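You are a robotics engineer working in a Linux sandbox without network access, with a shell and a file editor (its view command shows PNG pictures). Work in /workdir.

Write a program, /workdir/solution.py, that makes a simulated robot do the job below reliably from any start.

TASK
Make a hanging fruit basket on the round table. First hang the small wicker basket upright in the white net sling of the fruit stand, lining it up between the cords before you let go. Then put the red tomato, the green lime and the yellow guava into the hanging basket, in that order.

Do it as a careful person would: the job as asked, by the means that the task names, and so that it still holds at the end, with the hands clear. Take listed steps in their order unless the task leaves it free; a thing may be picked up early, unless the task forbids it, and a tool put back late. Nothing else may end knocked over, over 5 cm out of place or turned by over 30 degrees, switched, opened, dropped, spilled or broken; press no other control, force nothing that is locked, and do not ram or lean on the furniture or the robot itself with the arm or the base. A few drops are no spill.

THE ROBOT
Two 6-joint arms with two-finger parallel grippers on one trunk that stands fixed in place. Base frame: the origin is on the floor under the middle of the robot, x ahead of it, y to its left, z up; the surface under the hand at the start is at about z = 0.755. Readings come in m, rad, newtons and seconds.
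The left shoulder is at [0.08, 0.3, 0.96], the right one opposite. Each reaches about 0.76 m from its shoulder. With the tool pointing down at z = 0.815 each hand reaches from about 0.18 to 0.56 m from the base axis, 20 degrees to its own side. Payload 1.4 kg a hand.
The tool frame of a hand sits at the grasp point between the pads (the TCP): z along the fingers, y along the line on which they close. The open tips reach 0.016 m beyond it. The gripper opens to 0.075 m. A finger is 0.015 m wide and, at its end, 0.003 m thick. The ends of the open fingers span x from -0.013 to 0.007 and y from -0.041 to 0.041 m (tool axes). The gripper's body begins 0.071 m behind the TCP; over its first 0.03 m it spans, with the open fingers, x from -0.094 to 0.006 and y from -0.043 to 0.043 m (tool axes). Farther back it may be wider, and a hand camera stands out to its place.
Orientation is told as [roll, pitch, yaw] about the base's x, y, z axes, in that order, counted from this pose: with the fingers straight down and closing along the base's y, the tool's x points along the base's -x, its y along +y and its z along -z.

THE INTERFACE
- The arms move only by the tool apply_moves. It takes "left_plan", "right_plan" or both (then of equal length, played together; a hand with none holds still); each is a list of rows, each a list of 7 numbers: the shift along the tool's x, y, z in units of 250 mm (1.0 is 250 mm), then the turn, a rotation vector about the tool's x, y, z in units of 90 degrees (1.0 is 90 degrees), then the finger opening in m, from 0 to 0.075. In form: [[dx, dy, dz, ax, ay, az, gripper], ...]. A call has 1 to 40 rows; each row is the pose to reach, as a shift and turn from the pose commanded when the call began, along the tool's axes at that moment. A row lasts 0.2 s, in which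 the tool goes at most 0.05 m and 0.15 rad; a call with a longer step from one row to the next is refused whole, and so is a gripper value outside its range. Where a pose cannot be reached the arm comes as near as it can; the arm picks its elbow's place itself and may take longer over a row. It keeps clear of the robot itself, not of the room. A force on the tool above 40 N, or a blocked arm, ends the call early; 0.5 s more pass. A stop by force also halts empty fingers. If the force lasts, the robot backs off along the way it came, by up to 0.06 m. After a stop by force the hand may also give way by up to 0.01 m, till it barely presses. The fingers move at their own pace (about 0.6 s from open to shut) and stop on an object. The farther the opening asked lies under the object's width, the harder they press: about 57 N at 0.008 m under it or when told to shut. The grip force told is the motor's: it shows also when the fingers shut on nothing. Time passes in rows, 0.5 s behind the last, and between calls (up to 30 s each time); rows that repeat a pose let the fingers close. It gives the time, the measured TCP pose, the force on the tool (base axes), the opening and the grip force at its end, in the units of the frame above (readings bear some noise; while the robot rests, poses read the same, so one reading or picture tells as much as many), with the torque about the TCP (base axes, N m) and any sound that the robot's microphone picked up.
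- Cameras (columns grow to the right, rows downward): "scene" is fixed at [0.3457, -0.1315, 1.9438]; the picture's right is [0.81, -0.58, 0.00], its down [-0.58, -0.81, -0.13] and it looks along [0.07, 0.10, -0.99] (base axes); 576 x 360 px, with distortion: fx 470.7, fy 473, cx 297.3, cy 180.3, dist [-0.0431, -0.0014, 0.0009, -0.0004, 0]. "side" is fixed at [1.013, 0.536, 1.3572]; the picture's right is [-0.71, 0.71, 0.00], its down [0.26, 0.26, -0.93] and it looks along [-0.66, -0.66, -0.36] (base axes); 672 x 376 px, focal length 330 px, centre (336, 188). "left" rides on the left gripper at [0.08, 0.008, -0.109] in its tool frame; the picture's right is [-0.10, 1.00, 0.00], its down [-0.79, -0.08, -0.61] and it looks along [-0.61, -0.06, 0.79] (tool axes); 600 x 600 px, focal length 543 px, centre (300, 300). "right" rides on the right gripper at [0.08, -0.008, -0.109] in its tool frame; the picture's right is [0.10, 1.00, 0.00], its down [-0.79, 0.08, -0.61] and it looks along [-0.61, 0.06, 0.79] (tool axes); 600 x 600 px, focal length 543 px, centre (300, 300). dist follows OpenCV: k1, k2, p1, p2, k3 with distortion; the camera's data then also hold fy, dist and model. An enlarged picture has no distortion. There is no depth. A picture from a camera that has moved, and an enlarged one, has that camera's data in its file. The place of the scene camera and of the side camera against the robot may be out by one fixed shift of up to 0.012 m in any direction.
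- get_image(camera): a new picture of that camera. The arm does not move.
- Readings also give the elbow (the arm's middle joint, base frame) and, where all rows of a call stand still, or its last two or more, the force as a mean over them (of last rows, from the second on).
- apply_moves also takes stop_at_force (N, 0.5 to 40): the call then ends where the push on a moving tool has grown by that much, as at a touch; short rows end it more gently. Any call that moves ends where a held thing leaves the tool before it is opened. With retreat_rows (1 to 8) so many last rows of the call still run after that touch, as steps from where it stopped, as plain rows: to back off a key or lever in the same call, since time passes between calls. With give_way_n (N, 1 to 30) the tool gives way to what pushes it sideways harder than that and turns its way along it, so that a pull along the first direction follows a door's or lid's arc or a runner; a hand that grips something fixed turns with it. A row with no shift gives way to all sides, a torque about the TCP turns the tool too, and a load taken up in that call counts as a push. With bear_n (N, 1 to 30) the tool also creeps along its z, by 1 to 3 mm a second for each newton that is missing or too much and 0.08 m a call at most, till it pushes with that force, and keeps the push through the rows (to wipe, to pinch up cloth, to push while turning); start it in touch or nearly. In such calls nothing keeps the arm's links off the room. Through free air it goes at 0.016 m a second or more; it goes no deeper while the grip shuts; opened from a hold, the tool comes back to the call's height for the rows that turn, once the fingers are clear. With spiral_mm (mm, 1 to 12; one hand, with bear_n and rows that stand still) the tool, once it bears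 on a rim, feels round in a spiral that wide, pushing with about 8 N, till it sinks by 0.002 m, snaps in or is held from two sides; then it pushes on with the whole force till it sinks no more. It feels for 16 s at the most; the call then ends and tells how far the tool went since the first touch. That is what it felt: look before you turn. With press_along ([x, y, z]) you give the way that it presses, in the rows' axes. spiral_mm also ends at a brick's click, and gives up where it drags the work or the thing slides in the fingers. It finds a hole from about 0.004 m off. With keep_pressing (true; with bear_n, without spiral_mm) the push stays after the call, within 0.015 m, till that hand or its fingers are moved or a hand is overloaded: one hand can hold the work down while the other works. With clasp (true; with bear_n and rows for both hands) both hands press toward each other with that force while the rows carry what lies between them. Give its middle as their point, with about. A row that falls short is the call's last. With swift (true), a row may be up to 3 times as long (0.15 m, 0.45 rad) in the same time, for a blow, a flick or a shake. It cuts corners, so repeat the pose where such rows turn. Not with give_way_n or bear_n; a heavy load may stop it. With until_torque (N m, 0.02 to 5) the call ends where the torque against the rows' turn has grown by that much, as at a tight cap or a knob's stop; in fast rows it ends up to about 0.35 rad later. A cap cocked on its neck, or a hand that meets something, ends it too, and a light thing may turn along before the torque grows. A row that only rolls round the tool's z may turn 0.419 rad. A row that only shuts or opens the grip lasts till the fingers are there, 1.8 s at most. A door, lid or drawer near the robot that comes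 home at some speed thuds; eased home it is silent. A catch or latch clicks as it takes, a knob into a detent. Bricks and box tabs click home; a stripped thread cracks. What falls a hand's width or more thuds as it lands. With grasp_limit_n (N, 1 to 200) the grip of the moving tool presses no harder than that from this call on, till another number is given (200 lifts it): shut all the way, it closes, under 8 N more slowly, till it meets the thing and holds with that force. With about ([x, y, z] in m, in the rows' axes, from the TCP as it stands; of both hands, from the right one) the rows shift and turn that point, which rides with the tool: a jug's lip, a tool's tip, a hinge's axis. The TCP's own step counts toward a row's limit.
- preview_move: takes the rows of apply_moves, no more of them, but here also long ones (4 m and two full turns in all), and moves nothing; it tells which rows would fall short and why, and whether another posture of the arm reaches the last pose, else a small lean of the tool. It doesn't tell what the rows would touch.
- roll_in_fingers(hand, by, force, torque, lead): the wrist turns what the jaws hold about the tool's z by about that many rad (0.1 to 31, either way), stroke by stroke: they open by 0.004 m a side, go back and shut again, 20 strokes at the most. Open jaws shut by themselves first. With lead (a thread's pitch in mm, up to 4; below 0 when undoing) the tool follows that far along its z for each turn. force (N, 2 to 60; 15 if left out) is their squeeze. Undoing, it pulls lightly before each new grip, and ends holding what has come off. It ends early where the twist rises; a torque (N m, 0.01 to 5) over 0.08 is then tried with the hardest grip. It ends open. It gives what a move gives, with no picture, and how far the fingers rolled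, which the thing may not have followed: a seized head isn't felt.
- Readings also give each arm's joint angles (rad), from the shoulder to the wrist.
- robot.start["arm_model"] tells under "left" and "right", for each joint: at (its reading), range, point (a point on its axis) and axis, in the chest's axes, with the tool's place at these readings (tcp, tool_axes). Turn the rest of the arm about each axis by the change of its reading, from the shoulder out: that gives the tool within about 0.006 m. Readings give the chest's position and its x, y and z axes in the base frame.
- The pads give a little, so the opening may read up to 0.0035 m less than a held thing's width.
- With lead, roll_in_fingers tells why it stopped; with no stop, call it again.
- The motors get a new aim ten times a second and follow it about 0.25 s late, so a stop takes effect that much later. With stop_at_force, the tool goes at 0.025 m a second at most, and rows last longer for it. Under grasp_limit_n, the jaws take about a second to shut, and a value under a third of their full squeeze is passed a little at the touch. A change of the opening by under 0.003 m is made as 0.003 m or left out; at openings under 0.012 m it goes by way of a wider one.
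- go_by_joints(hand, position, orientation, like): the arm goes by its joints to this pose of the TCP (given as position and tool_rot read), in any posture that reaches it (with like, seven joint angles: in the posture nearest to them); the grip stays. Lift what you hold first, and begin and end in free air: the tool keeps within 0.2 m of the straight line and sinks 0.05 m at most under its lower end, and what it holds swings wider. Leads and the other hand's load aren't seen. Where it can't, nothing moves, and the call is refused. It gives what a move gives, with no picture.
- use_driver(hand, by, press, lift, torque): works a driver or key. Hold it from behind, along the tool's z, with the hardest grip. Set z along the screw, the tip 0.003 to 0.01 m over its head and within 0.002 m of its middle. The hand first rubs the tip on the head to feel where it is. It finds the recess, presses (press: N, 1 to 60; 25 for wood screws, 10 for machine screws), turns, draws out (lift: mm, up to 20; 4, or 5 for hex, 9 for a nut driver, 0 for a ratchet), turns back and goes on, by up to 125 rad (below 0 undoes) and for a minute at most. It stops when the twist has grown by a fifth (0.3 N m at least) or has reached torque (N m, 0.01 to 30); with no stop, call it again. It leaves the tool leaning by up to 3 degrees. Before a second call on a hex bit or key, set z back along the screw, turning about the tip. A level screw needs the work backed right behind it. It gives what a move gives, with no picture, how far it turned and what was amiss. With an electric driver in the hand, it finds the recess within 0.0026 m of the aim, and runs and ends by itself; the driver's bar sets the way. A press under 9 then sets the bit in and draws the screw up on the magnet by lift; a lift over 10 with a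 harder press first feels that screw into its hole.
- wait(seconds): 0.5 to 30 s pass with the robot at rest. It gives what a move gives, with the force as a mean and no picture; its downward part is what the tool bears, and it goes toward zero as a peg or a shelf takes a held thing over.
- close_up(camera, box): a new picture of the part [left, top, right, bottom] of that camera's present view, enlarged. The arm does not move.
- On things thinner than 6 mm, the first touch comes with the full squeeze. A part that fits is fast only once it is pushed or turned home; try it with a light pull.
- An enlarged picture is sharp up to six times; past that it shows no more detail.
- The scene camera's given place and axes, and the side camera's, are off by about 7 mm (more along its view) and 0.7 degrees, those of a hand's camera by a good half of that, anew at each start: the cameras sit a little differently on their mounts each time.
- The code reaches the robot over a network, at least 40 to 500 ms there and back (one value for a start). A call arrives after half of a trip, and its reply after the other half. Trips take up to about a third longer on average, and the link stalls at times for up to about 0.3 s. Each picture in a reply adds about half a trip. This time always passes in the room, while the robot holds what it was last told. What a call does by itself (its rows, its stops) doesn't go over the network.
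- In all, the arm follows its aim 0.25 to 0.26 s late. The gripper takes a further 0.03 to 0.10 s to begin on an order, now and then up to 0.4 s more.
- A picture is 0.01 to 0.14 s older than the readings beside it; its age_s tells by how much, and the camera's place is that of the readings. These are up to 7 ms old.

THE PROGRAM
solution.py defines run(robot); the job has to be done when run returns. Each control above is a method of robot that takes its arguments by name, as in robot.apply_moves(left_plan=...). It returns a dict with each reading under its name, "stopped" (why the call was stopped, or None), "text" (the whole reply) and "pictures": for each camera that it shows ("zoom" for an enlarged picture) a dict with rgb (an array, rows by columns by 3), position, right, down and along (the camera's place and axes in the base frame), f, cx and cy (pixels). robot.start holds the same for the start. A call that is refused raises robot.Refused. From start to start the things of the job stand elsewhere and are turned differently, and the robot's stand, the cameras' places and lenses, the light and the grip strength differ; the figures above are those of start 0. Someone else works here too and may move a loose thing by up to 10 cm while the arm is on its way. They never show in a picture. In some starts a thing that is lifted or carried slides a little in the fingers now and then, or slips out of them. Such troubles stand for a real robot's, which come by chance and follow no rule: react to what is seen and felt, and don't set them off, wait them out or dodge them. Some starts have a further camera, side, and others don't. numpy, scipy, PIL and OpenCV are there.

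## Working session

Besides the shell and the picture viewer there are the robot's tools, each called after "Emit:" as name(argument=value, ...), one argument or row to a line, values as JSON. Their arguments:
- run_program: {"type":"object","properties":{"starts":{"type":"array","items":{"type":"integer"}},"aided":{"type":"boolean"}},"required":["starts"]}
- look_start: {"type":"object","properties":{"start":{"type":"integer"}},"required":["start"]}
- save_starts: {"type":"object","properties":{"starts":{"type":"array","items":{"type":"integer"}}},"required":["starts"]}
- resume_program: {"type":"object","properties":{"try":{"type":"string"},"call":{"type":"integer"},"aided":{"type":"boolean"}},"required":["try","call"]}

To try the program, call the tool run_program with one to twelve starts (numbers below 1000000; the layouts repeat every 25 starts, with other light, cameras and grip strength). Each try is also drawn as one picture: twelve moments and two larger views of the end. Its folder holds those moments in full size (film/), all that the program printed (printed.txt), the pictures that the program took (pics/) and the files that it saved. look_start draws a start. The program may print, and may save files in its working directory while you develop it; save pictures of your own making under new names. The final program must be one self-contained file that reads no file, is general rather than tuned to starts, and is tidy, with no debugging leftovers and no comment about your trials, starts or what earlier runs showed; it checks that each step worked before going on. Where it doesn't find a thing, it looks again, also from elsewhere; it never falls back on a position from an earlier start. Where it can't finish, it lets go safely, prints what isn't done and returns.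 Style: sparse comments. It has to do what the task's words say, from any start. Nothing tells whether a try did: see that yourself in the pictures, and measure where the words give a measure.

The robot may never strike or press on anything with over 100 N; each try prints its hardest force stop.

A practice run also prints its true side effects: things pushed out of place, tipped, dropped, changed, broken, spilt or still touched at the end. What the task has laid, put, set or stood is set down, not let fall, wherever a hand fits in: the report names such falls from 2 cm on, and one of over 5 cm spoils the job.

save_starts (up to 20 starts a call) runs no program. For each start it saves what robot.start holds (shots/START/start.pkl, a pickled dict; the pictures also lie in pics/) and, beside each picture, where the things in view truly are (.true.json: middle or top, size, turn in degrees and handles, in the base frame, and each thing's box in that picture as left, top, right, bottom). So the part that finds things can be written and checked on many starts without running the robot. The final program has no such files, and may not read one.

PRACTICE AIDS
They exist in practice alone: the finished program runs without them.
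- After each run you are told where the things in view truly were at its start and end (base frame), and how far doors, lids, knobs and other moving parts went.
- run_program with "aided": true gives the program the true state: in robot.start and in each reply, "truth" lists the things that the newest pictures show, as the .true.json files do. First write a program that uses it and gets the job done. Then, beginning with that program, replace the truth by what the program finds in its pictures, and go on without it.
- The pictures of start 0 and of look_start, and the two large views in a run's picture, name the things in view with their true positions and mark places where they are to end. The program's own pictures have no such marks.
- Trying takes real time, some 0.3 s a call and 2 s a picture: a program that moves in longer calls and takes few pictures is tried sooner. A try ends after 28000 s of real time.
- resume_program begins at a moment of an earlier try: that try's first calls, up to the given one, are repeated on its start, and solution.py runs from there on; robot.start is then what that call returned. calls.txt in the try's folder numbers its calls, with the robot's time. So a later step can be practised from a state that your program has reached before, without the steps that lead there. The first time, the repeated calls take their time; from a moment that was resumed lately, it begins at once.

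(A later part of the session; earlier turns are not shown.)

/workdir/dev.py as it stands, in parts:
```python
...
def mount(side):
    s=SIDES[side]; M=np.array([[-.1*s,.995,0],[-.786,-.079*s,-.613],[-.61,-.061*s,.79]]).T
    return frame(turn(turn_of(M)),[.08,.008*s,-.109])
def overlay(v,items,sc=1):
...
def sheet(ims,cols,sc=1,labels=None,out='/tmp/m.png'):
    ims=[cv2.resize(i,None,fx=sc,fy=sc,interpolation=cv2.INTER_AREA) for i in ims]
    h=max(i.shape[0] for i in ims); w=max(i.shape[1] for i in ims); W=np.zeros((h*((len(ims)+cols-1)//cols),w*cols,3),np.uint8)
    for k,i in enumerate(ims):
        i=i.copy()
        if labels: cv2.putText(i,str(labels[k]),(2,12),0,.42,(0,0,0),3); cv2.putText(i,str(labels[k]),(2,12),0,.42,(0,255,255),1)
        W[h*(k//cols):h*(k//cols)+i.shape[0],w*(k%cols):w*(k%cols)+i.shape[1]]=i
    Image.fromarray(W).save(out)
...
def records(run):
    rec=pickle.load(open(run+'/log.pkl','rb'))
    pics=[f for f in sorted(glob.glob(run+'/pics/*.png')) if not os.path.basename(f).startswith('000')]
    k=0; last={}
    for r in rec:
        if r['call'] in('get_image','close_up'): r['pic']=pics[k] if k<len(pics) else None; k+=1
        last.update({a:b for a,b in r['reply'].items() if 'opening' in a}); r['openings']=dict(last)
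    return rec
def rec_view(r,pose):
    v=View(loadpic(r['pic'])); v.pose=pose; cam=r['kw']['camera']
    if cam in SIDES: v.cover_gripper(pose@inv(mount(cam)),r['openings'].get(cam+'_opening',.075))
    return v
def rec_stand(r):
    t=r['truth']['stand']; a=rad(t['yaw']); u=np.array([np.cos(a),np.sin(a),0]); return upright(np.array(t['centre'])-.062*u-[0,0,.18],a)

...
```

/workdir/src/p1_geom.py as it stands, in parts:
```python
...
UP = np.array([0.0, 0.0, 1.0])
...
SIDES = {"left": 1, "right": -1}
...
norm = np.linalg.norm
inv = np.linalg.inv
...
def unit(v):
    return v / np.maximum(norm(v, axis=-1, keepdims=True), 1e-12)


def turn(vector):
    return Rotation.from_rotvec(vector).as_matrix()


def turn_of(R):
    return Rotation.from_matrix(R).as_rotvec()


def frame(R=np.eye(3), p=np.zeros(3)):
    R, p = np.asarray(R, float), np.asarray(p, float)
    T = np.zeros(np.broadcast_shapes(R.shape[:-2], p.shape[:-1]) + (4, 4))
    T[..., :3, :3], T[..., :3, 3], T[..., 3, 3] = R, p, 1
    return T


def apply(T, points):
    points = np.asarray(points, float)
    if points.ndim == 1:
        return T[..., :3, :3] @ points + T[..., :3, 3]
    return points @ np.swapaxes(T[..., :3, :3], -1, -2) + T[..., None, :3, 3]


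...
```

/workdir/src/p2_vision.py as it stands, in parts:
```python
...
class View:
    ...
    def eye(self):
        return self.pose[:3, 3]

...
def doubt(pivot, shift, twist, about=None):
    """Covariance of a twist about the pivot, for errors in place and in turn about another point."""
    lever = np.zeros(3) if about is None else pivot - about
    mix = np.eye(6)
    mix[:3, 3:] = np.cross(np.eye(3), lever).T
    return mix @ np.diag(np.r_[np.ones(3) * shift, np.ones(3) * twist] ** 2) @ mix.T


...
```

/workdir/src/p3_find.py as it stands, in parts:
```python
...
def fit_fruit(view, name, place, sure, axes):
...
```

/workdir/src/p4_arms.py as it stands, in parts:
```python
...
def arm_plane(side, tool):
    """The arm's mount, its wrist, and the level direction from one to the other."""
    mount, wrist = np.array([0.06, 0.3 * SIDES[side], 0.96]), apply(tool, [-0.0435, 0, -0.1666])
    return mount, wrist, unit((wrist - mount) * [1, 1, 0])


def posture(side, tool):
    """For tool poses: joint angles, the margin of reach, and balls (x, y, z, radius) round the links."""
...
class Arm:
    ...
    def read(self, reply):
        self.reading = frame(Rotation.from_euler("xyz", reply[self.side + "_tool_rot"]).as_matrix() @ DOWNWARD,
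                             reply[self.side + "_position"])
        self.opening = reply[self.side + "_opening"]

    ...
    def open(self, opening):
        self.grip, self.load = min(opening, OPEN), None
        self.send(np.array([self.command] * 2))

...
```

View /tmp/m.png

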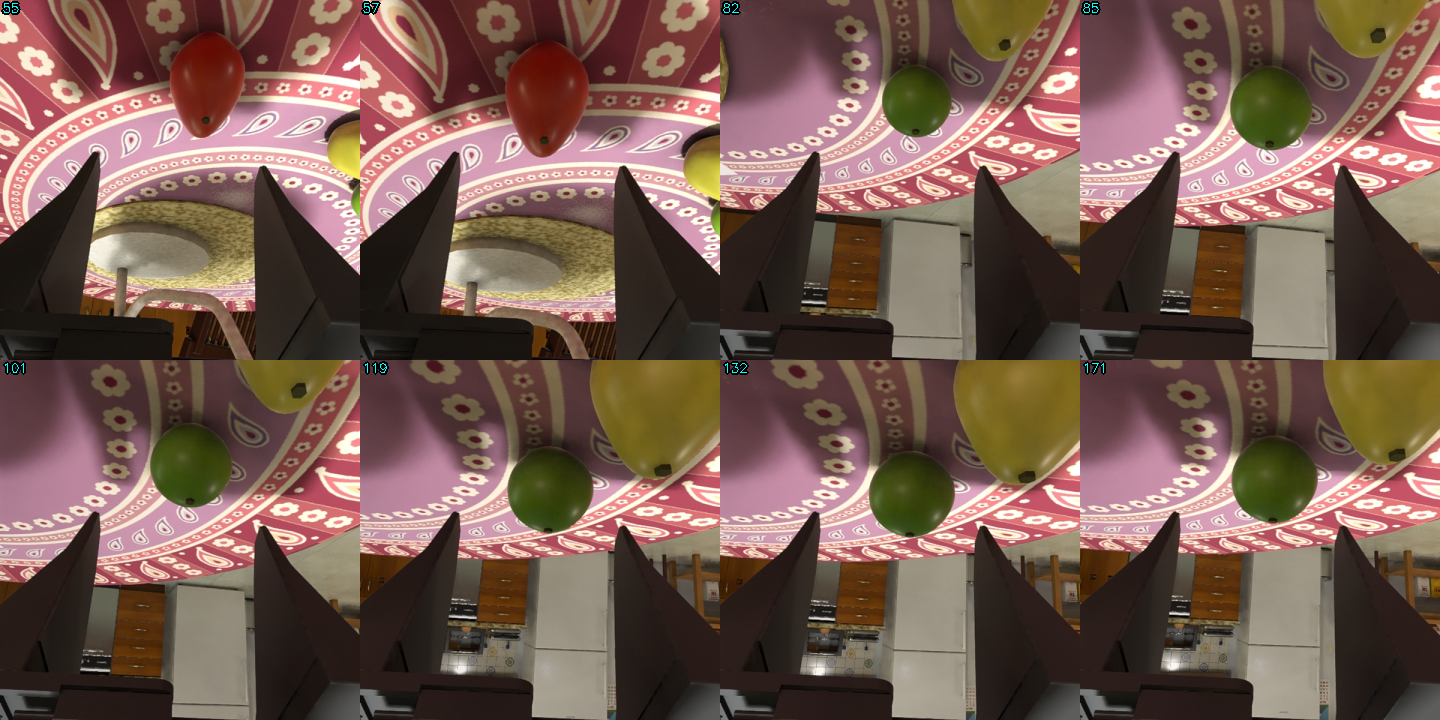

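```bash
cd /workdir && for s in 1 8 11; do echo == $s; grep -E "bias|measured|RELEASE|close|plan|SETBACK|fruit (right|left)|end" runs/016_start$s/log.txt | cut -c1-150; done
```

```text
== 1
[6 6s]  bias left [-0.5 21.7 -3.3] [ 0.9  3.5 -2.2]
[14 19s] close left opening 0.0103 tcp [ 380.6 -275.5   43.5] head -7 pitch 45
[17 23s]  bias right [-6.5  7.8  3.8] [ 1.7  0.6 -0.1]
[23 30s] measured basket [104.9   6.5 315.7] tilt 1.3 | true [108.7   8.5 314. ] tilt 1 yaw -39.0
[28 34s] measured basket [112.6   5.1 300.1] tilt 0.7 | true [117.2   5.7 298. ] tilt 2 yaw -39.0
[33 37s] measured basket [111.8  -0.2 279.2] tilt 0.3 | true [115.   -0.7 277. ] tilt 1 yaw -39.0
[37 40s] measured basket [114.6   0.  267.7] tilt 0.8 | true [116.4  -0.7 266. ] tilt 1 yaw -39.0
[38 40s] RELEASE basket [114.6   0.  267.7] tilt 0.8 | true [116.4  -0.7 266. ] tilt 1 yaw -39.0
[42 48s]  bias right [-5.2  8.5  1.7] [1.2 0.4 0.3]
[45 48s] measured basket [113.    1.1 262.5] tilt 4.1 | true [114.3  -0.  261. ] tilt 4 yaw -40.0
[49 54s]  fruit right q 1.00 tomato [234.4 197.8  16.9] yaw 63 | true [247.3 202.2  19. ] tilt 0 yaw 58.0
[52 57s]  fruit right q 1.00 tomato [233.5 197.5  17.2] yaw 62 | true [247.3 202.2  19. ] tilt 0 yaw 58.0
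[56 63s] close right opening 0.0458 tcp [234.3 198.8  22. ] head 60 pitch 20
[57 65s] plan [110.3 -30.1 269.5] head 66 pitch 53 lean -22 {'stand': 30, 'basket': 12}
[59 74s]  fruit right q 0.81 tomato [ 84.4  75.2 333.1] yaw 84 | true [ 91.   95.5 338. ] tilt 35 yaw 75.0
[59 74s]  bias right [-11.    8.8  -2.2] [1.2 0.4 0.3]
[59 74s] plan [102.9 -29.1 265.8] head 66 pitch 52 lean -18 {'stand': 30, 'basket': 13}
[62 80s]  fruit right q 0.93 tomato [102.  -27.2 344.5] yaw 85 | true [ 98.1 -14.8 348. ] tilt 34 yaw 75.0
[62 80s] plan [108.7 -29.1 265.7] head 66 pitch 51 lean -17 {'stand': 29, 'basket': 12}
[67 86s]  fruit right q 1.00 tomato [109.2 -32.2 342.8] yaw 85 | true [103.7 -17.7 347. ] tilt 33 yaw 73.0
[72 90s] RELEASE tomato [111.2 -31.8 262.6] yaw 85 | true [106.5 -16.3 266. ] tilt 33 yaw 73.0
[76 96s]  bias right [-10.4   9.2  -0.3] [1.5 0.1 0.3]
[79 96s] measured basket [113.5   2.6 260. ] tilt 5.4 | true [115.    0.7 260. ] tilt 5 yaw -40.0
[83 103s]  fruit right q 1.00 lime [257.6  56.6  20. ] yaw 40 | true [265.6  55.2  18. ] tilt 0 yaw 34.0
[86 105s]  fruit right q 1.00 lime [260.4  57.7  21.8] yaw 36 | true [265.6  55.2  18. ] tilt 0 yaw 34.0
[91 112s] close right opening 0.0408 tcp [261.   58.5  26.9] head 23 pitch 20
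[92 114s] plan [ 89.6  24.9 283. ] head 41 pitch 48 lean -7 {'basket': 13, 'tomato': 12}
[94 122s]  fruit right q 1.00 lime [112.4  84.8 335.3] yaw 62 | true [122.1  91.2 335. ] tilt 30 yaw 65.0
[94 122s]  bias right [-12.2  10.5  -2.6] [1.5 0.1 0.3]
[94 122s] plan [ 83.4  24.7 282.8] head 41 pitch 47 lean -7 {'basket': 13, 'tomato': 15}
[96 126s]  fruit right q 1.00 lime [ 85.1  23.  355.4] yaw 64 | true [ 89.6  31.8 358. ] tilt 30 yaw 65.0
[101 131s] RELEASE lime [ 82.3  21.7 281.3] yaw 64 | true [ 85.3  31.8 283. ] tilt 30 yaw 65.0
[105 136s]  bias right [-11.1  11.3   1.4] [ 1.5 -0.6 -0. ]
[108 136s] measured basket [114.1   0.1 263.1] tilt 5.0 | true [115.    0.7 260. ] tilt 5 yaw -41.0
[112 143s]  fruit right q 0.89 guava [344.1  79.5  19.3] yaw 68 | true [345.5  78.5  18. ] tilt 0 yaw -129.0
[115 145s]  fruit right q 0.89 guava [342.1  80.5  20.7] yaw 66 | true [345.5  78.5  18. ] tilt 0 yaw -129.0
[119 152s] close right opening 0.0411 tcp [341.6  77.8  26.5] head 60 pitch 20
[120 154s] plan [130.3   8.6 279.2] head 38 pitch 50 lean 10 {'basket': 13, 'tomato': 4, 'lime': 8}
[122 161s]  fruit right q 0.59 guava [116.8  82.6 335.6] yaw 39 | true [122.8  91.9 341. ] tilt 32 yaw -166.0
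[122 161s]  bias right [-13.2  12.8   1. ] [ 1.5 -0.6 -0. ]
[122 161s] plan [129.8   9.3 278. ] head 35 pitch 51 lean 11 {'basket': 13, 'tomato': 5, 'lime': 5}
[127 168s]  fruit right q 0.92 guava [125.7   9.9 353.8] yaw 32 | true [125.6  12.7 356. ] tilt 34 yaw -169.0
[131 172s] RELEASE guava [125.4   8.4 280.7] yaw 32 | true [126.3  12.  282. ] tilt 34 yaw -168.0
[135 178s]  bias right [-13.6  11.3   1.2] [ 1.5 -0.9 -0.2]
[138 178s] measured basket [114.2  -0.1 263.4] tilt 4.8 | true [115.    0.7 260. ] tilt 5 yaw -40.0
[140 183s] end basket [114.2  -0.1 263.4] tilt 4.8 | true [115.    0.7 260. ] tilt 5 yaw -40.0
[140 183s] end tomato [ 98.2 -33.2 254.2] yaw 81 | true [ 98.1 -33.2 254. ] tilt 7 yaw 80.0
[140 183s] end lime [ 92.2  33.4 253. ] yaw 64 | true [ 97.4  35.4 253. ] tilt 41 yaw 59.0
[140 183s] end guava [129.4   5.7 256.8] yaw 15 | true [130.6   3.5 256. ] tilt 5 yaw -170.0
== 8
[6 8s]  bias left [ 1.5 -9.8  7.5] [-1.1 -5.3 -0.9]
[15 25s] close left opening 0.0049 tcp [ 293.7 -254.6   49.3] head -15 pitch 51
[18 30s]  bias right [15.6  3.5 -1.6] [-0.4  2.2  0.3]
[23 38s] measured basket [109.7  -2.9 307.7] tilt 2.0 | true [112.2  -0.7 306. ] tilt 2 yaw -28.0
[28 43s] measured basket [108.3   2.5 298.7] tilt 0.7 | true [111.5   4.2 297. ] tilt 1 yaw -28.0
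[33 49s] measured basket [115.9   4.7 285.6] tilt 1.4 | true [117.2   4.2 283. ] tilt 1 yaw -28.0
[38 54s] measured basket [113.1  -3.  280.7] tilt 1.7 | true [112.9  -2.8 279. ] tilt 1 yaw -28.0
[43 60s] measured basket [110.   -2.1 275. ] tilt 1.2 | true [111.5  -2.8 272. ] tilt 0 yaw -28.0
[47 64s] measured basket [114.9  -0.6 267.9] tilt 0.5 | true [114.3   0.  266. ] tilt 0 yaw -28.0
[48 64s] RELEASE basket [114.9  -0.6 267.9] tilt 0.5 | true [114.3   0.  266. ] tilt 0 yaw -28.0
[52 75s]  bias right [15.9  2.7 -1.2] [-0.3  2.4  0.3]
[55 75s] measured basket [115.3  -1.3 263.5] tilt 1.6 | true [114.3   0.  261. ] tilt 2 yaw -27.0
[59 84s]  fruit right q 0.92 tomato [330.5 172.6  18. ] yaw 102 | true [320.8 182.4  19. ] tilt 0 yaw -86.0
[61 87s]  fruit right q 0.91 tomato [330.6 173.1  18.6] yaw -78 | true [320.8 182.4  19. ] tilt 0 yaw -86.0
[65 95s] close right opening 0.0442 tcp [330.9 174.7  23.6] head 97 pitch 22
[66 97s] plan [ 93.2 -22.2 267.6] head 30 pitch 51 lean -22 {'basket': 13}
[68 106s]  fruit right q 0.98 tomato [136.9  68.1 330.4] yaw -138 | true [139.1  77.1 332. ] tilt 40 yaw -142.0
[68 106s]  bias right [17.8  3.1 -8.7] [-0.3  2.4  0.3]
[68 106s] plan [ 82.6  -1.  265.2] head 31 pitch 50 lean -24 {'basket': 9}
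[71 112s]  fruit right q 0.81 tomato [ 79.9  -5.7 339.9] yaw -137 | true [ 87.5   8.5 349. ] tilt 42 yaw -140.0
[71 112s] plan [ 92.3 -22.7 265.4] head 36 pitch 51 lean -24 {'basket': 8}
[74 117s]  fruit right q 0.58 tomato [ 93.3 -25.8 337.7] yaw -132 | true [ 98.8  -7.1 347. ] tilt 42 yaw -136.0
[79 123s] RELEASE tomato [ 92.7 -22.2 267.5] yaw -132 | true [ 99.5  -6.4 276. ] tilt 42 yaw -135.0
[83 130s]  bias right [19.5  6.6 -6.5] [-0.2  2.2  0.4]
[86 130s] measured basket [115.   -0.4 260.6] tilt 4.3 | true [115.7   0.  260. ] tilt 5 yaw -25.0
[90 141s]  fruit right q 1.00 lime [295.  -70.1  16. ] yaw 6 | true [288.3 -53.7  18. ] tilt 0 yaw 7.0
[93 145s]  fruit right q 1.00 lime [298.4 -69.6  16.3] yaw 6 | true [288.3 -53.7  18. ] tilt 0 yaw 7.0
[97 153s] close right opening 0.0406 tcp [298.9 -70.9  21.2] head 30 pitch 20
[98 155s] plan [129.5 -30.1 269.4] head 91 pitch 51 lean -21 {'stand': 26, 'basket': 13, 'tomato': 16}
[100 164s]  fruit right q 1.00 lime [ 55.8  59.3 338.2] yaw 75 | true [ 54.2  68.6 342. ] tilt 33 yaw 78.0
[100 164s]  bias right [13.8  5.  -6.8] [-0.2  2.2  0.4]
[100 164s] plan [129.8 -31.1 266.9] head 90 pitch 52 lean -21 {'stand': 26, 'basket': 13, 'tomato': 14}
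[103 171s]  fruit right q 1.00 lime [130.1 -31.9 341.3] yaw 72 | true [124.2 -24.  343. ] tilt 34 yaw 77.0
[108 177s] RELEASE lime [131.8 -31.3 267.1] yaw 73 | true [125.6 -22.6 268. ] tilt 34 yaw 77.0
[112 184s]  bias right [16.   6.8 -6. ] [-0.   2.1  0.1]
[115 184s] measured basket [115.4   0.1 261.1] tilt 4.5 | true [115.7   0.  260. ] tilt 5 yaw -25.0
[119 194s]  fruit right q 0.91 guava [299.1  25.   16.9] yaw 88 | true [291.8  36.1  18. ] tilt 0 yaw -100.0
[122 198s]  fruit right q 0.91 guava [302.1  25.1  16.7] yaw 88 | true [291.8  36.1  18. ] tilt 0 yaw -100.0
[126 206s] close right opening 0.0434 tcp [302.5  21.7  23.2] head 75 pitch 20
[127 208s] plan [140.6   8.2 263.8] head 4 pitch 32 lean 13 {'basket': 11, 'tomato': 4, 'lime': 7}
[129 217s]  fruit right q 0.95 guava [165.5  67.4 332.8] yaw 19 | true [156.8  76.4 339. ] tilt 16 yaw -173.0
[129 217s]  bias right [17.5 -2.7 -8.1] [-0.   2.1  0.1]
[129 217s] plan [130.5  13.9 260.5] head 15 pitch 33 lean 12 {'basket': 9, 'tomato': 0, 'lime': 14}
[131 222s]  fruit right q 0.92 guava [130.3  12.3 329.4] yaw 36 | true [132.7  18.4 341. ] tilt 16 yaw -162.0
[131 222s] plan [138.2   7.2 261. ] head 37 pitch 43 lean 15 {'basket': 8, 'tomato': 0, 'lime': 21}
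[134 228s]  fruit right q 0.80 guava [138.4  10.9 337.3] yaw 57 | true [140.5  13.4 344. ] tilt 25 yaw -142.0
[139 234s] RELEASE guava [138.1  11.1 262.3] yaw 57 | true [139.1  14.8 269. ] tilt 26 yaw -142.0
[143 240s]  bias right [17.2  4.4 -6.5] [0.1 2.1 0.6]
[146 240s] measured basket [115.7  -0.1 261.4] tilt 4.7 | true [115.7   0.  260. ] tilt 5 yaw -25.0
[148 247s] end basket [115.7  -0.1 261.4] tilt 4.7 | true [115.7   0.  260. ] tilt 5 yaw -25.0
[148 247s] end tomato [ 76.6  -9.1 250.4] yaw 37 | true [ 76.8  -7.8 254. ] tilt 20 yaw -140.0
[148 247s] end lime [112.9 -39.9 253.2] yaw 32 | true [115.  -38.9 256. ] tilt 34 yaw 65.0
[148 247s] end guava [121.7  15.5 254.2] yaw -5 | true [120.   15.6 255. ] tilt 66 yaw -152.0
== 11
[6 7s]  bias right [8.  3.2 2.2] [ 1.1  1.7 -0.9]
[14 25s] close right opening 0.0102 tcp [ 314.4 -160.6   53.5] head 90 pitch 52
[17 31s]  bias left [6.4 9.6 1.1] [ 2.3  1.1 -1. ]
[22 40s] measured basket [111.1  -0.4 313.4] tilt 2.4 | true [112.2   2.1 310. ] tilt 2 yaw 42.0
[27 46s] measured basket [110.2  -2.3 306. ] tilt 0.8 | true [108.7   5.7 302. ] tilt 1 yaw 41.0
[32 51s] measured basket [111.3   3.9 279.1] tilt 0.3 | true [110.8   7.8 275. ] tilt 1 yaw 41.0
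[37 56s] measured basket [112.1   5.2 282.5] tilt 0.6 | true [112.9   4.2 277. ] tilt 1 yaw 41.0
[42 61s] measured basket [113.   -0.6 276. ] tilt 1.3 | true [112.9  -4.2 278. ] tilt 0 yaw 41.0
[46 65s] measured basket [111.4  -8.3 261.9] tilt 0.8 | true [112.2  -3.5 267. ] tilt 1 yaw 42.0
[46 65s] SETBACK the basket does not sit between the cords
[49 71s]  bias left [9.1 7.2 2.2] [ 2.5  1.2 -1. ]
[54 75s] measured basket [110.9   7.5 326.8] tilt 0.3 | true [112.2   7.8 327. ] tilt 1 yaw 42.0
[59 80s] measured basket [114.   -4.7 293.1] tilt 0.7 | true [114.3  -2.8 291. ] tilt 1 yaw 42.0
[64 85s] measured basket [113.6   4.  280.2] tilt 0.1 | true [114.3   2.8 279. ] tilt 0 yaw 42.0
[69 90s] measured basket [113.   -0.5 282.9] tilt 0.6 | true [113.6  -2.1 281. ] tilt 0 yaw 42.0
[73 95s] measured basket [111.6  -0.4 261.6] tilt 0.8 | true [111.5   0.  263. ] tilt 0 yaw 42.0
[74 95s] RELEASE basket [111.6  -0.4 261.6] tilt 0.8 | true [111.5   0.  263. ] tilt 0 yaw 42.0
[78 104s]  bias left [8.2 7.2 0.5] [ 1.9  1.5 -0.8]
[81 104s] measured basket [112.2  -1.6 260.8] tilt 2.8 | true [112.2   0.7 262. ] tilt 1 yaw 42.0
[86 115s]  fruit right q 1.00 tomato [264.6 139.8  14.6] yaw -32 | true [258.6 144.2  19. ] tilt 0 yaw -36.0
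[88 117s]  fruit right q 1.00 tomato [261.2 138.4  13.3] yaw -34 | true [258.6 144.2  19. ] tilt 0 yaw -36.0
[92 125s] close right opening 0.0442 tcp [261.6 140.   17.5] head -30 pitch 20
[93 126s] plan [102.1 -29.1 264.1] head -10 pitch 52 lean 23 {'basket': 12}
[95 134s]  fruit right q 0.98 tomato [174.2  38.8 331. ] yaw -19 | true [183.6  60.8 335. ] tilt 34 yaw -27.0
[95 134s]  bias right [ 9.4  0.3 -2.7] [ 1.1  1.7 -0.9]
[95 134s] plan [110.1 -36.6 262.5] head -11 pitch 50 lean 22 {'basket': 11}
[99 141s]  fruit right q 0.72 tomato [102.5 -41.9 333.4] yaw -30 | true [119.3 -16.3 345. ] tilt 33 yaw -26.0
[99 141s] plan [114.6 -39.9 261.7] head -12 pitch 49 lean 21 {'basket': 9}
[104 148s]  fruit right q 0.64 tomato [113.6 -38.6 338.8] yaw -35 | true [132.  -13.4 351. ] tilt 32 yaw -27.0
[108 152s] RELEASE tomato [112.4 -39.5 261. ] yaw -35 | true [132.  -13.4 273. ] tilt 32 yaw -27.0
[112 158s]  bias right [9.5 2.7 1.1] [ 1.3  1.7 -0.6]
[115 158s] measured basket [112.6  -1.2 262.6] tilt 2.2 | true [112.2   0.7 262. ] tilt 1 yaw 42.0
[119 168s]  fruit right q 1.00 lime [283.9 -23.2  17.2] yaw 70 | true [277. -17.  18.] tilt 0 yaw -141.0
[122 171s]  fruit right q 1.00 lime [286.9 -23.7  17.6] yaw 69 | true [277. -17.  18.] tilt 0 yaw -141.0
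[126 179s] close right opening 0.041 tcp [287.1 -27.5  23.9] head 53 pitch 21
[127 181s] plan [ 83.7 -16.1 281. ] head -30 pitch 58 lean 23 {'basket': 14, 'tomato': 26}
[129 189s]  fruit right q 1.00 lime [192.8  10.6 334.9] yaw -26 | true [195.6  20.5 332. ] tilt 41 yaw 122.0
[129 189s]  bias right [ 9.2  0.4 -3.1] [ 1.3  1.7 -0.6]
[129 189s] plan [ 82.1 -20.3 280. ] head -29 pitch 58 lean 22 {'basket': 13, 'tomato': 23}
[131 194s]  fruit right q 1.00 lime [ 80.2 -20.2 355.3] yaw -26 | true [ 88.2 -10.6 357. ] tilt 41 yaw 122.0
[136 199s] RELEASE lime [ 80.1 -20.6 279.3] yaw -26 | true [ 88.2 -10.6 280. ] tilt 41 yaw 123.0
[140 206s]  bias right [9.5 2.7 1. ] [ 1.2  1.4 -0.5]
[143 206s] measured basket [112.    1.1 262.7] tilt 1.5 | true [112.9   0.  262. ] tilt 2 yaw 43.0
[147 214s]  fruit right q 0.89 guava [349.4  88.4  16. ] yaw -27 | true [339.9  92.6  18. ] tilt 0 yaw 142.0
[149 216s]  fruit right q 0.88 guava [348.7  87.3  14.6] yaw -28 | true [339.9  92.6  18. ] tilt 0 yaw 142.0
[153 224s] close right opening 0.0432 tcp [349.5  89.4  18.6] head -30 pitch 20
[154 226s] plan [ 97.4  19.9 281.9] head -2 pitch 54 lean -15 {'basket': 13, 'tomato': 6, 'lime': 7}
[156 233s]  fruit right q 0.80 guava [176.6  54.7 337. ] yaw 12 | true [175.1  58.  339. ] tilt 35 yaw 176.0
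[156 233s]  bias right [8.2 0.  1. ] [ 1.2  1.4 -0.5]
[156 233s] plan [100.   19.3 280.5] head -1 pitch 54 lean -15 {'basket': 12, 'tomato': 4, 'lime': 5}
[158 238s]  fruit right q 0.98 guava [ 98.3  17.8 354.1] yaw 14 | true [100.2  21.2 358. ] tilt 36 yaw 175.0
[163 243s] RELEASE guava [ 97.9  16.  282.5] yaw 14 | true [ 99.5  21.9 284. ] tilt 35 yaw 170.0
[167 250s]  bias right [8.7 1.4 2.6] [ 1.1  1.4 -0.4]
[170 250s] measured basket [112.7   1.1 262.6] tilt 1.1 | true [113.6   0.7 261. ] tilt 1 yaw 43.0
[172 256s] end basket [112.7   1.1 262.6] tilt 1.1 | true [113.6   0.7 261. ] tilt 1 yaw 43.0
[172 256s] end tomato [132.5 -23.7 254.7] yaw 0 | true [132.7 -24.  257. ] tilt 1 yaw -1.0
[172 256s] end lime [ 83.  -15.9 253. ] yaw -17 | true [ 83.2 -14.1 255. ] tilt 1 yaw 139.0
[172 256s] end guava [ 93.5  27.4 254.5] yaw -22 | true [ 95.2  30.4 257. ] tilt 41 yaw 150.0
```

```bash
cd /workdir && cat > /tmp/a.py <<'E'
from dev import *
np.set_printoptions(precision=1)
for run in sorted(glob.glob('runs/016*')):
  rec=records(run)
  for i,r in enumerate(rec):
    if r['call']=='get_image' and 'regard_fruit' in r['stack'] and r.get('fits'):
        name,vp,places,(p,q),a=r['fruit'][0]
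        _,vps,guess,pivot,spread,(seen,qb)=r['fits'][0]
        v=rec_view(r,vp)
        S=r['things']['stand']@inv(rec_stand(r))
        tb=apply(S,r['truth']['basket']['centre']); tf=apply(S,r['truth'][name]['centre'])
        d=tb-apply(seen,[0,0,.0335-.002])
        tool=vp@inv(mount(r['kw']['camera']))
        pl,ql=fit_fruit(v,name,p[:3,3],(.03,.03,.03,1),p[:3,:3])
        T=lambda x: apply(inv(tool),x)*1e3
        print(run[-7:],name[:4],'prior',T(places[3]),'est',T(p[:3,3]),'loose',T(pl[:3,3]),'true',T(tf-d),'q %.2f %.2f'%(q,qb),'dist est %.0f loose %.0f true %.0f'%(norm(p[:3,3]-v.eye)*1e3,norm(pl[:3,3]-v.eye)*1e3,norm(tf-d-v.eye)*1e3), 'rot',np.degrees(turn_of(seen[:3,:3]@guess[:3,:3].T)))
        ims.append(overlay(v,[(basket_outline,seen,(0,255,255))])) if 'ims' in globals() else globals().__setitem__('ims',[overlay(v,[(basket_outline,seen,(0,255,255))])])
sheet(ims,4,.6)
E
python -c "import sys; sys.path.insert(0,'.'); exec(open('/tmp/a.py').read())"
```

```text
_start1 toma prior [ 0.9 -0.8  4.7] est [-3.8 -1.5 13.5] loose [-6.3 -1.  11.8] true [-1.5  2.9 -5. ] q 0.81 0.31 dist est 149 loose 149 true 133 rot [ 0.  -0.2 -0. ]
_start1 lime prior [1.  0.1 5. ] est [ 1.1 -3.4  9.4] loose [ 3.5 -3.9  5. ] true [6.2 2.5 2.8] q 1.00 0.34 dist est 142 loose 137 true 134 rot [-0.1  0.2  0. ]
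_start1 guav prior [4.5 1.6 4.4] est [ 2.7 -2.5  9.9] loose [ 7.3 -5.  -0.1] true [ 3.5  0.5 -0.6] q 0.59 0.33 dist est 142 loose 131 true 133 rot [ 0.2 -0.2 -0. ]
start11 toma prior [0.2 1.7 4.3] est [-4.6  5.5 18.3] loose [-6.1  6.3 13.5] true [ 3.6  0.2 -2.4] q 0.98 0.29 dist est 153 loose 150 true 131 rot [ 0.5 -0.5  0. ]
start11 lime prior [5.3 0.6 4.7] est [3.1 3.8 7.9] loose [4.7 4.  6.1] true [ 5.2 -0.9  2. ] q 1.00 0.28 dist est 140 loose 138 true 134 rot [-0.5 -0.   0. ]
start11 guav prior [-0.4  2.1  4.4] est [0.5 3.7 1.2] loose [-0.6  4.   4.8] true [0.7 1.3 0.7] q 0.80 0.30 dist est 136 loose 140 true 136 rot [-0.2  0.7 -0. ]
start19 toma prior [2.  2.  4.1] est [ 1.4  0.9 14. ] loose [ 2.8  1.  11.1] true [2.  4.4 4.1] q 0.98 0.29 dist est 146 loose 143 true 138 rot [ 0.2  0.3 -0. ]
_start8 toma prior [ 0.3 -2.5  4.7] est [-2.2 -0.4 16.2] loose [-1.8 -0.6 11.7] true [-1.7 -2.4  2.1] q 0.98 0.32 dist est 150 loose 146 true 138 rot [-0.4  0.3  0. ]
_start8 lime prior [ 2.2 -1.   4.3] est [ 1.8 -0.9  6.6] loose [ 4.5 -1.1  1.5] true [ 4.  -2.7  0.8] q 1.00 0.32 dist est 140 loose 134 true 134 rot [ 1.  -0.1 -0. ]
_start8 guav prior [4.7 1.  5.1] est [ 3.3 -0.1 11.2] loose [ 5.4 -0.2  7.6] true [ 0.8 -1.4  3.6] q 0.95 0.35 dist est 143 loose 139 true 138 rot [ 0.3 -0.1 -0. ]
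```

View /tmp/m.png

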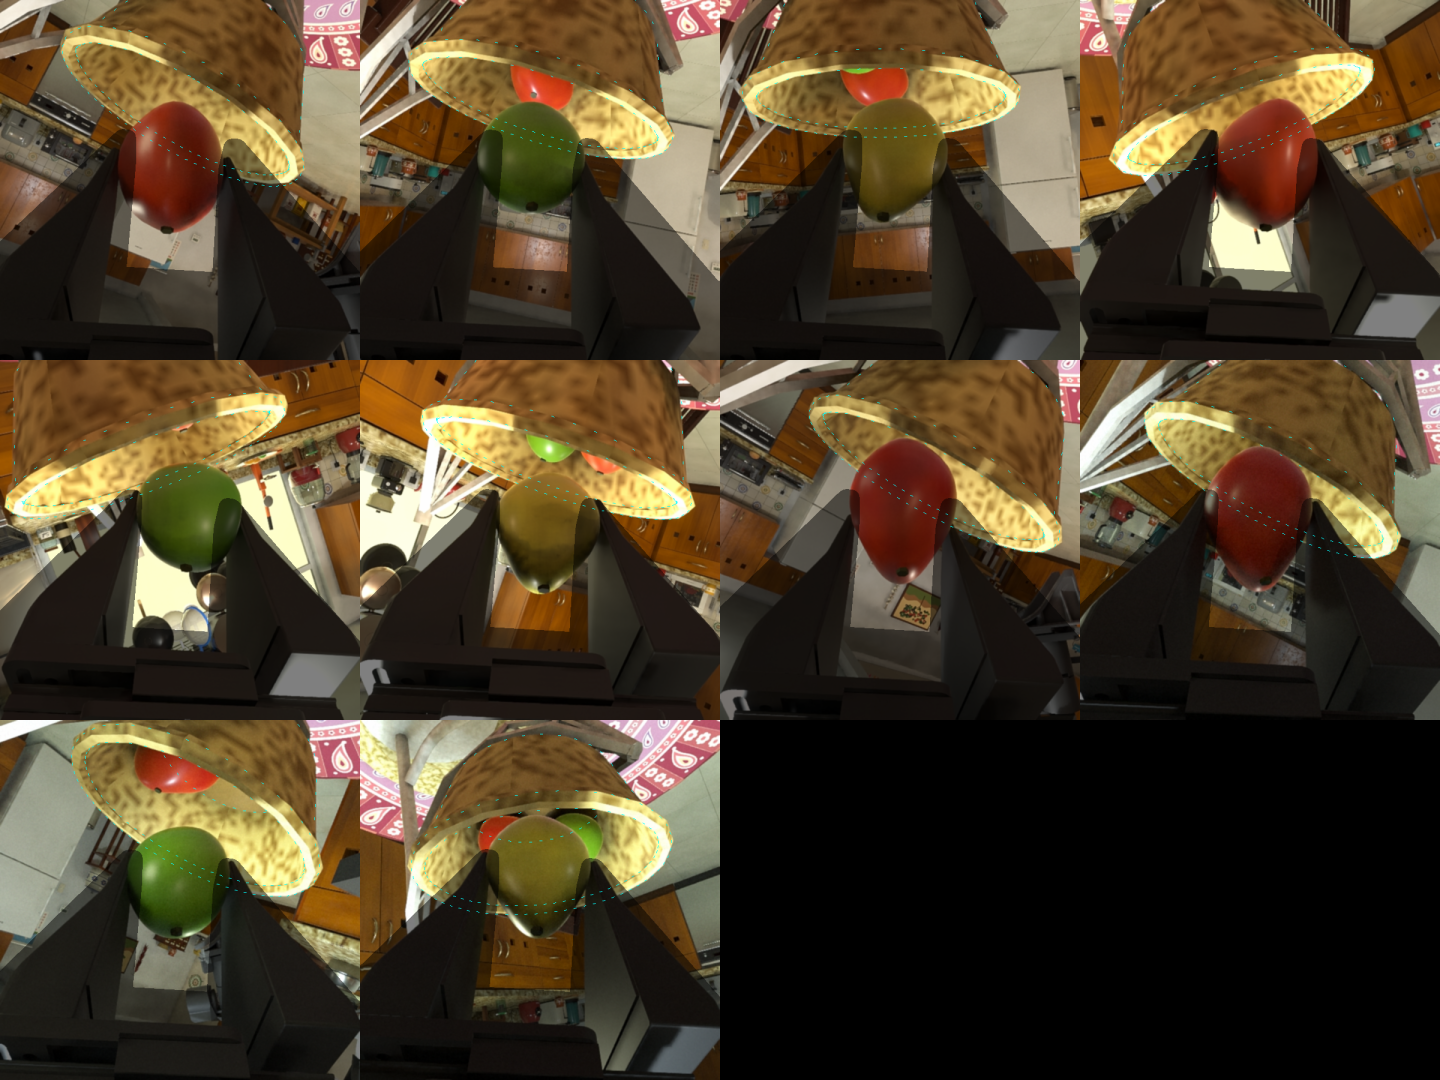

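```bash
cd /workdir && cat > /tmp/b.py <<'E'
from dev import *
D=[]
for run in sorted(glob.glob('runs/01[3-9]*')):
  if not os.path.exists(run+'/log.pkl'): continue
  rec=records(run); q={}
  for i,r in enumerate(rec):
    if r['call']=='apply_moves': q=r['reply']
    cam=r['kw'].get('camera')
    if cam not in SIDES or not r.get('pic') or 'stand' not in r['truth'] or not q: continue
    j=json.load(open(r['pic'][:-4]+'.json')); raw=frame(turn(turn_of(np.array([j['right'],j['down'],j['along']]).T)),j['position'])
    base=dict(run=run,n=r['n'],side=cam,raw=raw,q=np.array(q[cam+'_joint angles']),load=r['held'] and r['held'][0]==cam and r['held'][1][0])
    for f in r.get('fits',[]):
        nm,vps,guess,pivot,spread,(seen,qq)=f
        if len(vps)!=1 or qq<.2: continue
        if nm=='stand_outline': D.append(dict(base,kind='stand',true=rec_stand(r)@inv(seen)@vps[0]))
        else:
            D.append(dict(base,kind='basket',local=apply(inv(vps[0])@seen,[0,0,.0335]),up=(inv(vps[0])@seen)[:3,2],point=np.array(r['truth']['basket']['centre'])))
    for f in r.get('fruit',[]):
        if 'regard_lying' in r['stack'] and f[3][1]>.8 and run>='runs/016':
            D.append(dict(base,kind='fruit',local=apply(inv(f[1]),f[3][0][:3,3]),point=np.array(r['truth'][f[0]]['centre'])))
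pickle.dump(D,open('/tmp/D.pkl','wb'))
np.set_printoptions(precision=1)
for d in D:
    M=mount(d['side']); tool=d['raw']@inv(M)
    if d['kind']=='stand' and d['run']>='runs/015':
        t=d['true']@inv(M); print(d['run'][5:],d['side'],d['n'],'tcp err',(t-tool)[:3,3]*1e3,'rot(tool)',np.degrees(turn_of(tool[:3,:3].T@t[:3,:3])),np.round(d['q'][[0,1,3,4,5,6]],1))
E
python -c "import sys; sys.path.insert(0,'.'); exec(open('/tmp/b.py').read())" | awk '{k=$1 $2; c[k]++; if (c[k]<=3) print}'; python - <<'E'
import pickle
s=pickle.load(open('/workdir/shots/0/start.pkl','rb'))
print(s['arm_model']['right'])
E
```

```text
015_start0 left 6 tcp err [ 7.3 -0.6 -2. ] rot(tool) [-1.6  0.7 -0.4] [ 0.7 -0.1  1.3  1.1  1.6 -0. ]
015_start0 right 18 tcp err [-0.8  3.8 -0.4] rot(tool) [-1.8  1.4  0.2] [-0.1 -0.3  1.6  1.2  0.9 -0.7]
015_start0 right 43 tcp err [-1.6  3.   0.1] rot(tool) [-1.5  1.4 -0.1] [-0.1 -0.2  1.4  1.3  1.  -0.7]
015_start0 right 62 tcp err [-2.1  3.8 -0.3] rot(tool) [-1.7  1.5 -0.4] [-0.1 -0.2  1.4  1.3  1.  -0.7]
015_start1 left 6 tcp err [ 1.8  4.1 -9.4] rot(tool) [-0.7  2.7 -0. ] [ 0.6 -0.   1.3  1.1  1.5 -0. ]
015_start1 right 17 tcp err [-2.6  4.7  3.7] rot(tool) [-1.2 -0.9  1. ] [ 0.  -0.2  1.6  1.1  1.  -0.5]
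015_start1 right 46 tcp err [-3.3  3.5  4.4] rot(tool) [-1.1 -1.   1.2] [ 0.  -0.2  1.6  1.1  1.  -0.5]
015_start1 right 63 tcp err [-5.2  7.4  4.7] rot(tool) [-1.6  1.1  1.3] [ 0.6 -0.1  1.5  0.8  1.9  0.2]
015_start2 left 6 tcp err [-3.4 -6.1  5.1] rot(tool) [-1.1 -3.1  0.7] [ 0.6  0.   1.2  1.1  1.5 -0. ]
015_start2 right 19 tcp err [-5.9  1.  -3.3] rot(tool) [-1.2  2.7 -0.7] [ 0.  -0.   1.3  1.3  1.1 -0.5]
015_start2 right 47 tcp err [-5.8  1.2 -3. ] rot(tool) [-1.2  2.7 -0.9] [ 0.  -0.1  1.3  1.3  1.1 -0.5]
015_start2 right 64 tcp err [-9.2 -0.  -9.4] rot(tool) [ 0.6  2.8 -2.8] [ 0.6 -0.1  1.5  0.8  1.8  0.3]
015_start3 left 6 tcp err [ 7.2 -3.4  4.5] rot(tool) [-0.6 -0.1  0. ] [ 0.6 -0.   1.3  1.1  1.6 -0. ]
015_start3 right 18 tcp err [-3.5  8.9  1.3] rot(tool) [ 1.1  1.4 -2.4] [ 0.1 -0.   1.3  1.3  1.1 -0.6]
015_start3 right 55 tcp err [-5.1 11.6  1.7] rot(tool) [ 1.5  1.6 -2.3] [ 0.1 -0.   1.3  1.3  1.1 -0.6]
015_start3 right 72 tcp err [-3.7 11.2 -1.8] rot(tool) [ 1.8 -0.9 -3.3] [ 0.6 -0.   1.5  0.9  1.8  0.3]
016_start1 left 6 tcp err [ 1.2  5.7 -3.3] rot(tool) [-0.7  3.5  0.4] [ 0.6 -0.   1.3  1.1  1.6 -0. ]
016_start1 right 17 tcp err [ 8.3 -7.7  3.8] rot(tool) [-2.8 -0.5 -0.1] [ 0.1 -0.2  1.6  1.1  1.1 -0.5]
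016_start1 right 42 tcp err [ 9.1 -6.   1.7] rot(tool) [-2.7 -0.4 -0.7] [ 0.1 -0.2  1.6  1.1  1.1 -0.5]
016_start1 right 76 tcp err [ 4.3 -4.9 -0.3] rot(tool) [-2.7 -1.  -0.6] [ 0.1 -0.2  1.5  1.1  1.1 -0.5]
016_start11 right 6 tcp err [2.5 0.4 2.2] rot(tool) [-1.1  0.2  1.8] [-0.1  0.   1.3  1.2  0.9 -0.7]
016_start11 left 17 tcp err [-2.5  6.2  1.1] rot(tool) [-1.3  1.2  1.9] [ 0.6  0.1  1.1  1.2  1.5 -0. ]
016_start11 left 49 tcp err [1.8 5.4 2.2] rot(tool) [-1.   1.2  2.4] [0.6 0.  1.4 0.8 1.6 0. ]
016_start11 left 78 tcp err [0.3 5.8 0.5] rot(tool) [-0.9  1.5  1.8] [0.6 0.  1.4 0.8 1.6 0. ]
016_start11 right 112 tcp err [3.3 1.2 1.1] rot(tool) [-1.2  0.1  1.7] [-0.1 -0.   1.4  1.2  0.9 -0.7]
016_start11 right 140 tcp err [3.4 1.3 1. ] rot(tool) [-1.1 -0.   1.5] [-0.1 -0.   1.4  1.2  0.9 -0.7]
016_start19 left 6 tcp err [ 4.7 -7.9  3.8] rot(tool) [0.2 1.3 0.4] [ 0.5 -0.2  1.4  1.1  1.6 -0. ]
016_start19 right 19 tcp err [  7.7 -13.4 -20.6] rot(tool) [-2.3  6.9 -1.2] [ 0.3 -0.2  1.6  1.   1.2 -0.3]
016_start19 right 48 tcp err [  8.  -13.1 -23.5] rot(tool) [-1.7  7.  -1.9] [ 0.4 -0.1  1.3  1.   1.3 -0.2]
016_start19 right 91 tcp err [ 11.8 -12.5 -25.3] rot(tool) [-2.3  7.  -2.7] [ 0.4 -0.1  1.2  1.1  1.3 -0.2]
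016_start8 left 6 tcp err [-9.9 -8.5  7.5] rot(tool) [ 2.2 -5.3  0.7] [ 0.7  0.   1.2  1.1  1.5 -0. ]
016_start8 right 18 tcp err [-1.7  4.4 -1.5] rot(tool) [-0.5  1.6  1.7] [-0.2 -0.2  1.5  1.2  0.9 -0.7]
016_start8 right 52 tcp err [-1.3  3.9 -1.2] rot(tool) [-0.5  1.6  1.9] [-0.2 -0.2  1.5  1.2  0.9 -0.7]
016_start8 right 83 tcp err [ 2.5  7.9 -6.5] rot(tool) [-0.7  1.4  1.7] [-0.2 -0.2  1.5  1.2  0.9 -0.8]
{'at': [0.00367, 0.46722, 0.0, 1.62752, 1.04074, 1.57778, -0.00593], 'range': [[-2.58309, 3.01942], [-1.53589, 2.05949], [0.0, 0.0], [0.03491, 3.05433], [-1.53589, 1.53589], [0.03491, 3.10669], [-2.05949, 2.05949]], 'point': [[0.06, -0.3, -0.0409], [0.08, -0.2999, 0.0], [0.08, -0.2999, 0.0], [0.1989, -0.2995, 0.2357], [0.4411, -0.2986, 0.1651], [0.481, -0.2984, 0.0913], [0.4417, -0.2988, 0.0558]], 'axis': [[0.0, 0.0, 1.0], [-0.0037, 1.0, 0.0], [0.0, 0.0, 0.0], [-0.0037, 1.0, 0.0], [-0.0037, 1.0, 0.0], [-1.0, -0.0037, -0.0061], [0.0061, -0.007, -1.0]], 'slides': [False, False, False, False, False, False, False], 'tcp': [0.3985, -0.3002, -0.0755], 'tool_axes': [[-0.9999, -0.0096, -0.0061], [-0.0095, 0.9999, -0.0071], [0.0061, -0.007, -1.0]]}
```

```bash
cd /workdir && cat > /tmp/c.py <<'E'
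from dev import *
from scipy.optimize import minimize
np.set_printoptions(precision=2)
D=pickle.load(open('/tmp/D.pkl','rb'))
def hinges(side,tool):
    mount_,wrist,out=arm_plane(side,tool); j,m,b=posture(side,tool)
    n=np.cross(UP,out); sw=unit(b[3,:3]-wrist)
    return np.array([UP,n,n,n,sw,tool[:3,2]]),np.array([mount_,mount_+.02*out,b[0,:3],b[1,:3],wrist,wrist])
def sk(v): return np.cross(np.eye(3),v)
G={}
for d in D:
    tool=d['raw']@inv(mount(d['side'])); A,P=hinges(d['side'],tool); R=d['raw'][:3,:3]; eye=d['raw'][:3,3]
    def at(p): return np.c_[np.cross(A,p-P).T,R,np.cross(R.T,p-eye).T]
    if d['kind']=='stand':
        p=apply(d['raw'],[0,-.1,.38]); y=np.r_[apply(d['true']@inv(d['raw']),p)-p,turn_of(d['true'][:3,:3]@R.T)]
        H=np.r_[at(p),np.c_[A.T,np.zeros((3,3)),R]]; N=doubt(p,.0015,.004)
    else:
        p=apply(d['raw'],d['local']); y=d['point']-p; H=at(p); ray=unit(p-eye)
        N=np.eye(3)*.0015**2+np.outer(ray,ray)*(.005 if d['kind']=='fruit' else .002)**2
        if norm(y)>.07: continue
    d.update(y=y,H=H,N=N,tool=tool,p=p)
    g=G.setdefault((d['run'],d['side']),[])
    if not any(norm(e['tool']-tool)<.05 for e in g): g.append(d)
def cov(g,x):
    s=np.exp(x); P=np.diag(np.r_[s[:6],s[12],s[12],s[13],[s[14]]*3]**2); W=np.diag(np.r_[s[6:12],np.zeros(6)]**2)
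    H=np.vstack([d['H'] for d in g]); C=H@P@H.T; k=0
    for d in g:
        n=len(d['y']); C[k:k+n,k:k+n]+=d['N']+d['H']@W@d['H'].T; k+=n
    return C,np.concatenate([d['y'] for d in g])
def nll(x):
    t=0
    for g in G.values():
        C,y=cov(g,x); t+=y@np.linalg.solve(C,y)+np.linalg.slogdet(C)[1]
    return t+((x-x0)**2).sum()*.5
x0=np.log(np.r_[[.015]*6,[.005]*6,.003,.004,.006])
x=minimize(nll,x0,method='L-BFGS-B').x; s=np.exp(x)
print(len(G),sum(map(len,G.values())),'fixed deg',np.degrees(s[:6]),'white deg',np.degrees(s[6:12]),'cam',s[12:14]*1e3,np.degrees(s[14]))
E={}
for key,g in G.items():
    if g[0]['kind']!='stand': continue
    C,y=cov(g,x); k=6; last=g[0]
    for d in g[1:]:
        n=len(d['y']); pred=C[k:k+n,:k]@np.linalg.solve(C[:k,:k],y[:k]); k+=n
        M=mount(key[1]); t=last['true']@inv(M); sw=lambda T: np.stack([o:=arm_plane(key[1],T)[2],np.cross(UP,o),UP],-1)
        tw=sw(last['tool']).T@t[:3,:3]@last['tool'][:3,:3].T@sw(last['tool']); off=(t-last['tool'])[:3,3]
        old=off+(sw(d['tool'])@tw@sw(d['tool']).T-np.eye(3))@(d['p']-d['tool'][:3,3])
        E.setdefault((d['kind'],bool(d['load'])),[]).append([norm(d['y'][:3]),norm(d['y'][:3]-old),norm((d['y']-pred)[:3])])
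        if d['kind']=='stand': last=d
for k,e in E.items(): e=np.array(e)*1e3; print(k,len(e),'rms raw/old/new',np.sqrt((e**2).mean(0)),'max',e.max(0))
E
python -c "import sys; sys.path.insert(0,'.'); exec(open('/tmp/c.py').read())"
```

```text
16 73 fixed deg [0.84 1.   0.4  1.84 1.27 1.14] white deg [0.26 0.11 0.06 0.06 0.15 0.16] cam [5.32 5.56] 0.982207801259422
('basket', False) 16 rms raw/old/new [11.31  9.37  6.55] max [21.62 14.75 10.86]
('stand', False) 10 rms raw/old/new [21.14  5.89  3.67] max [55.61 10.07  7.87]
('stand', True) 6 rms raw/old/new [19.2   8.78  6.27] max [25.96 15.45 10.74]
('basket', True) 11 rms raw/old/new [16.09  9.14  5.13] max [44.45 13.89 10.58]
('fruit', False) 14 rms raw/old/new [25.66 13.23  9.4 ] max [49.09 19.38 20.53]
```

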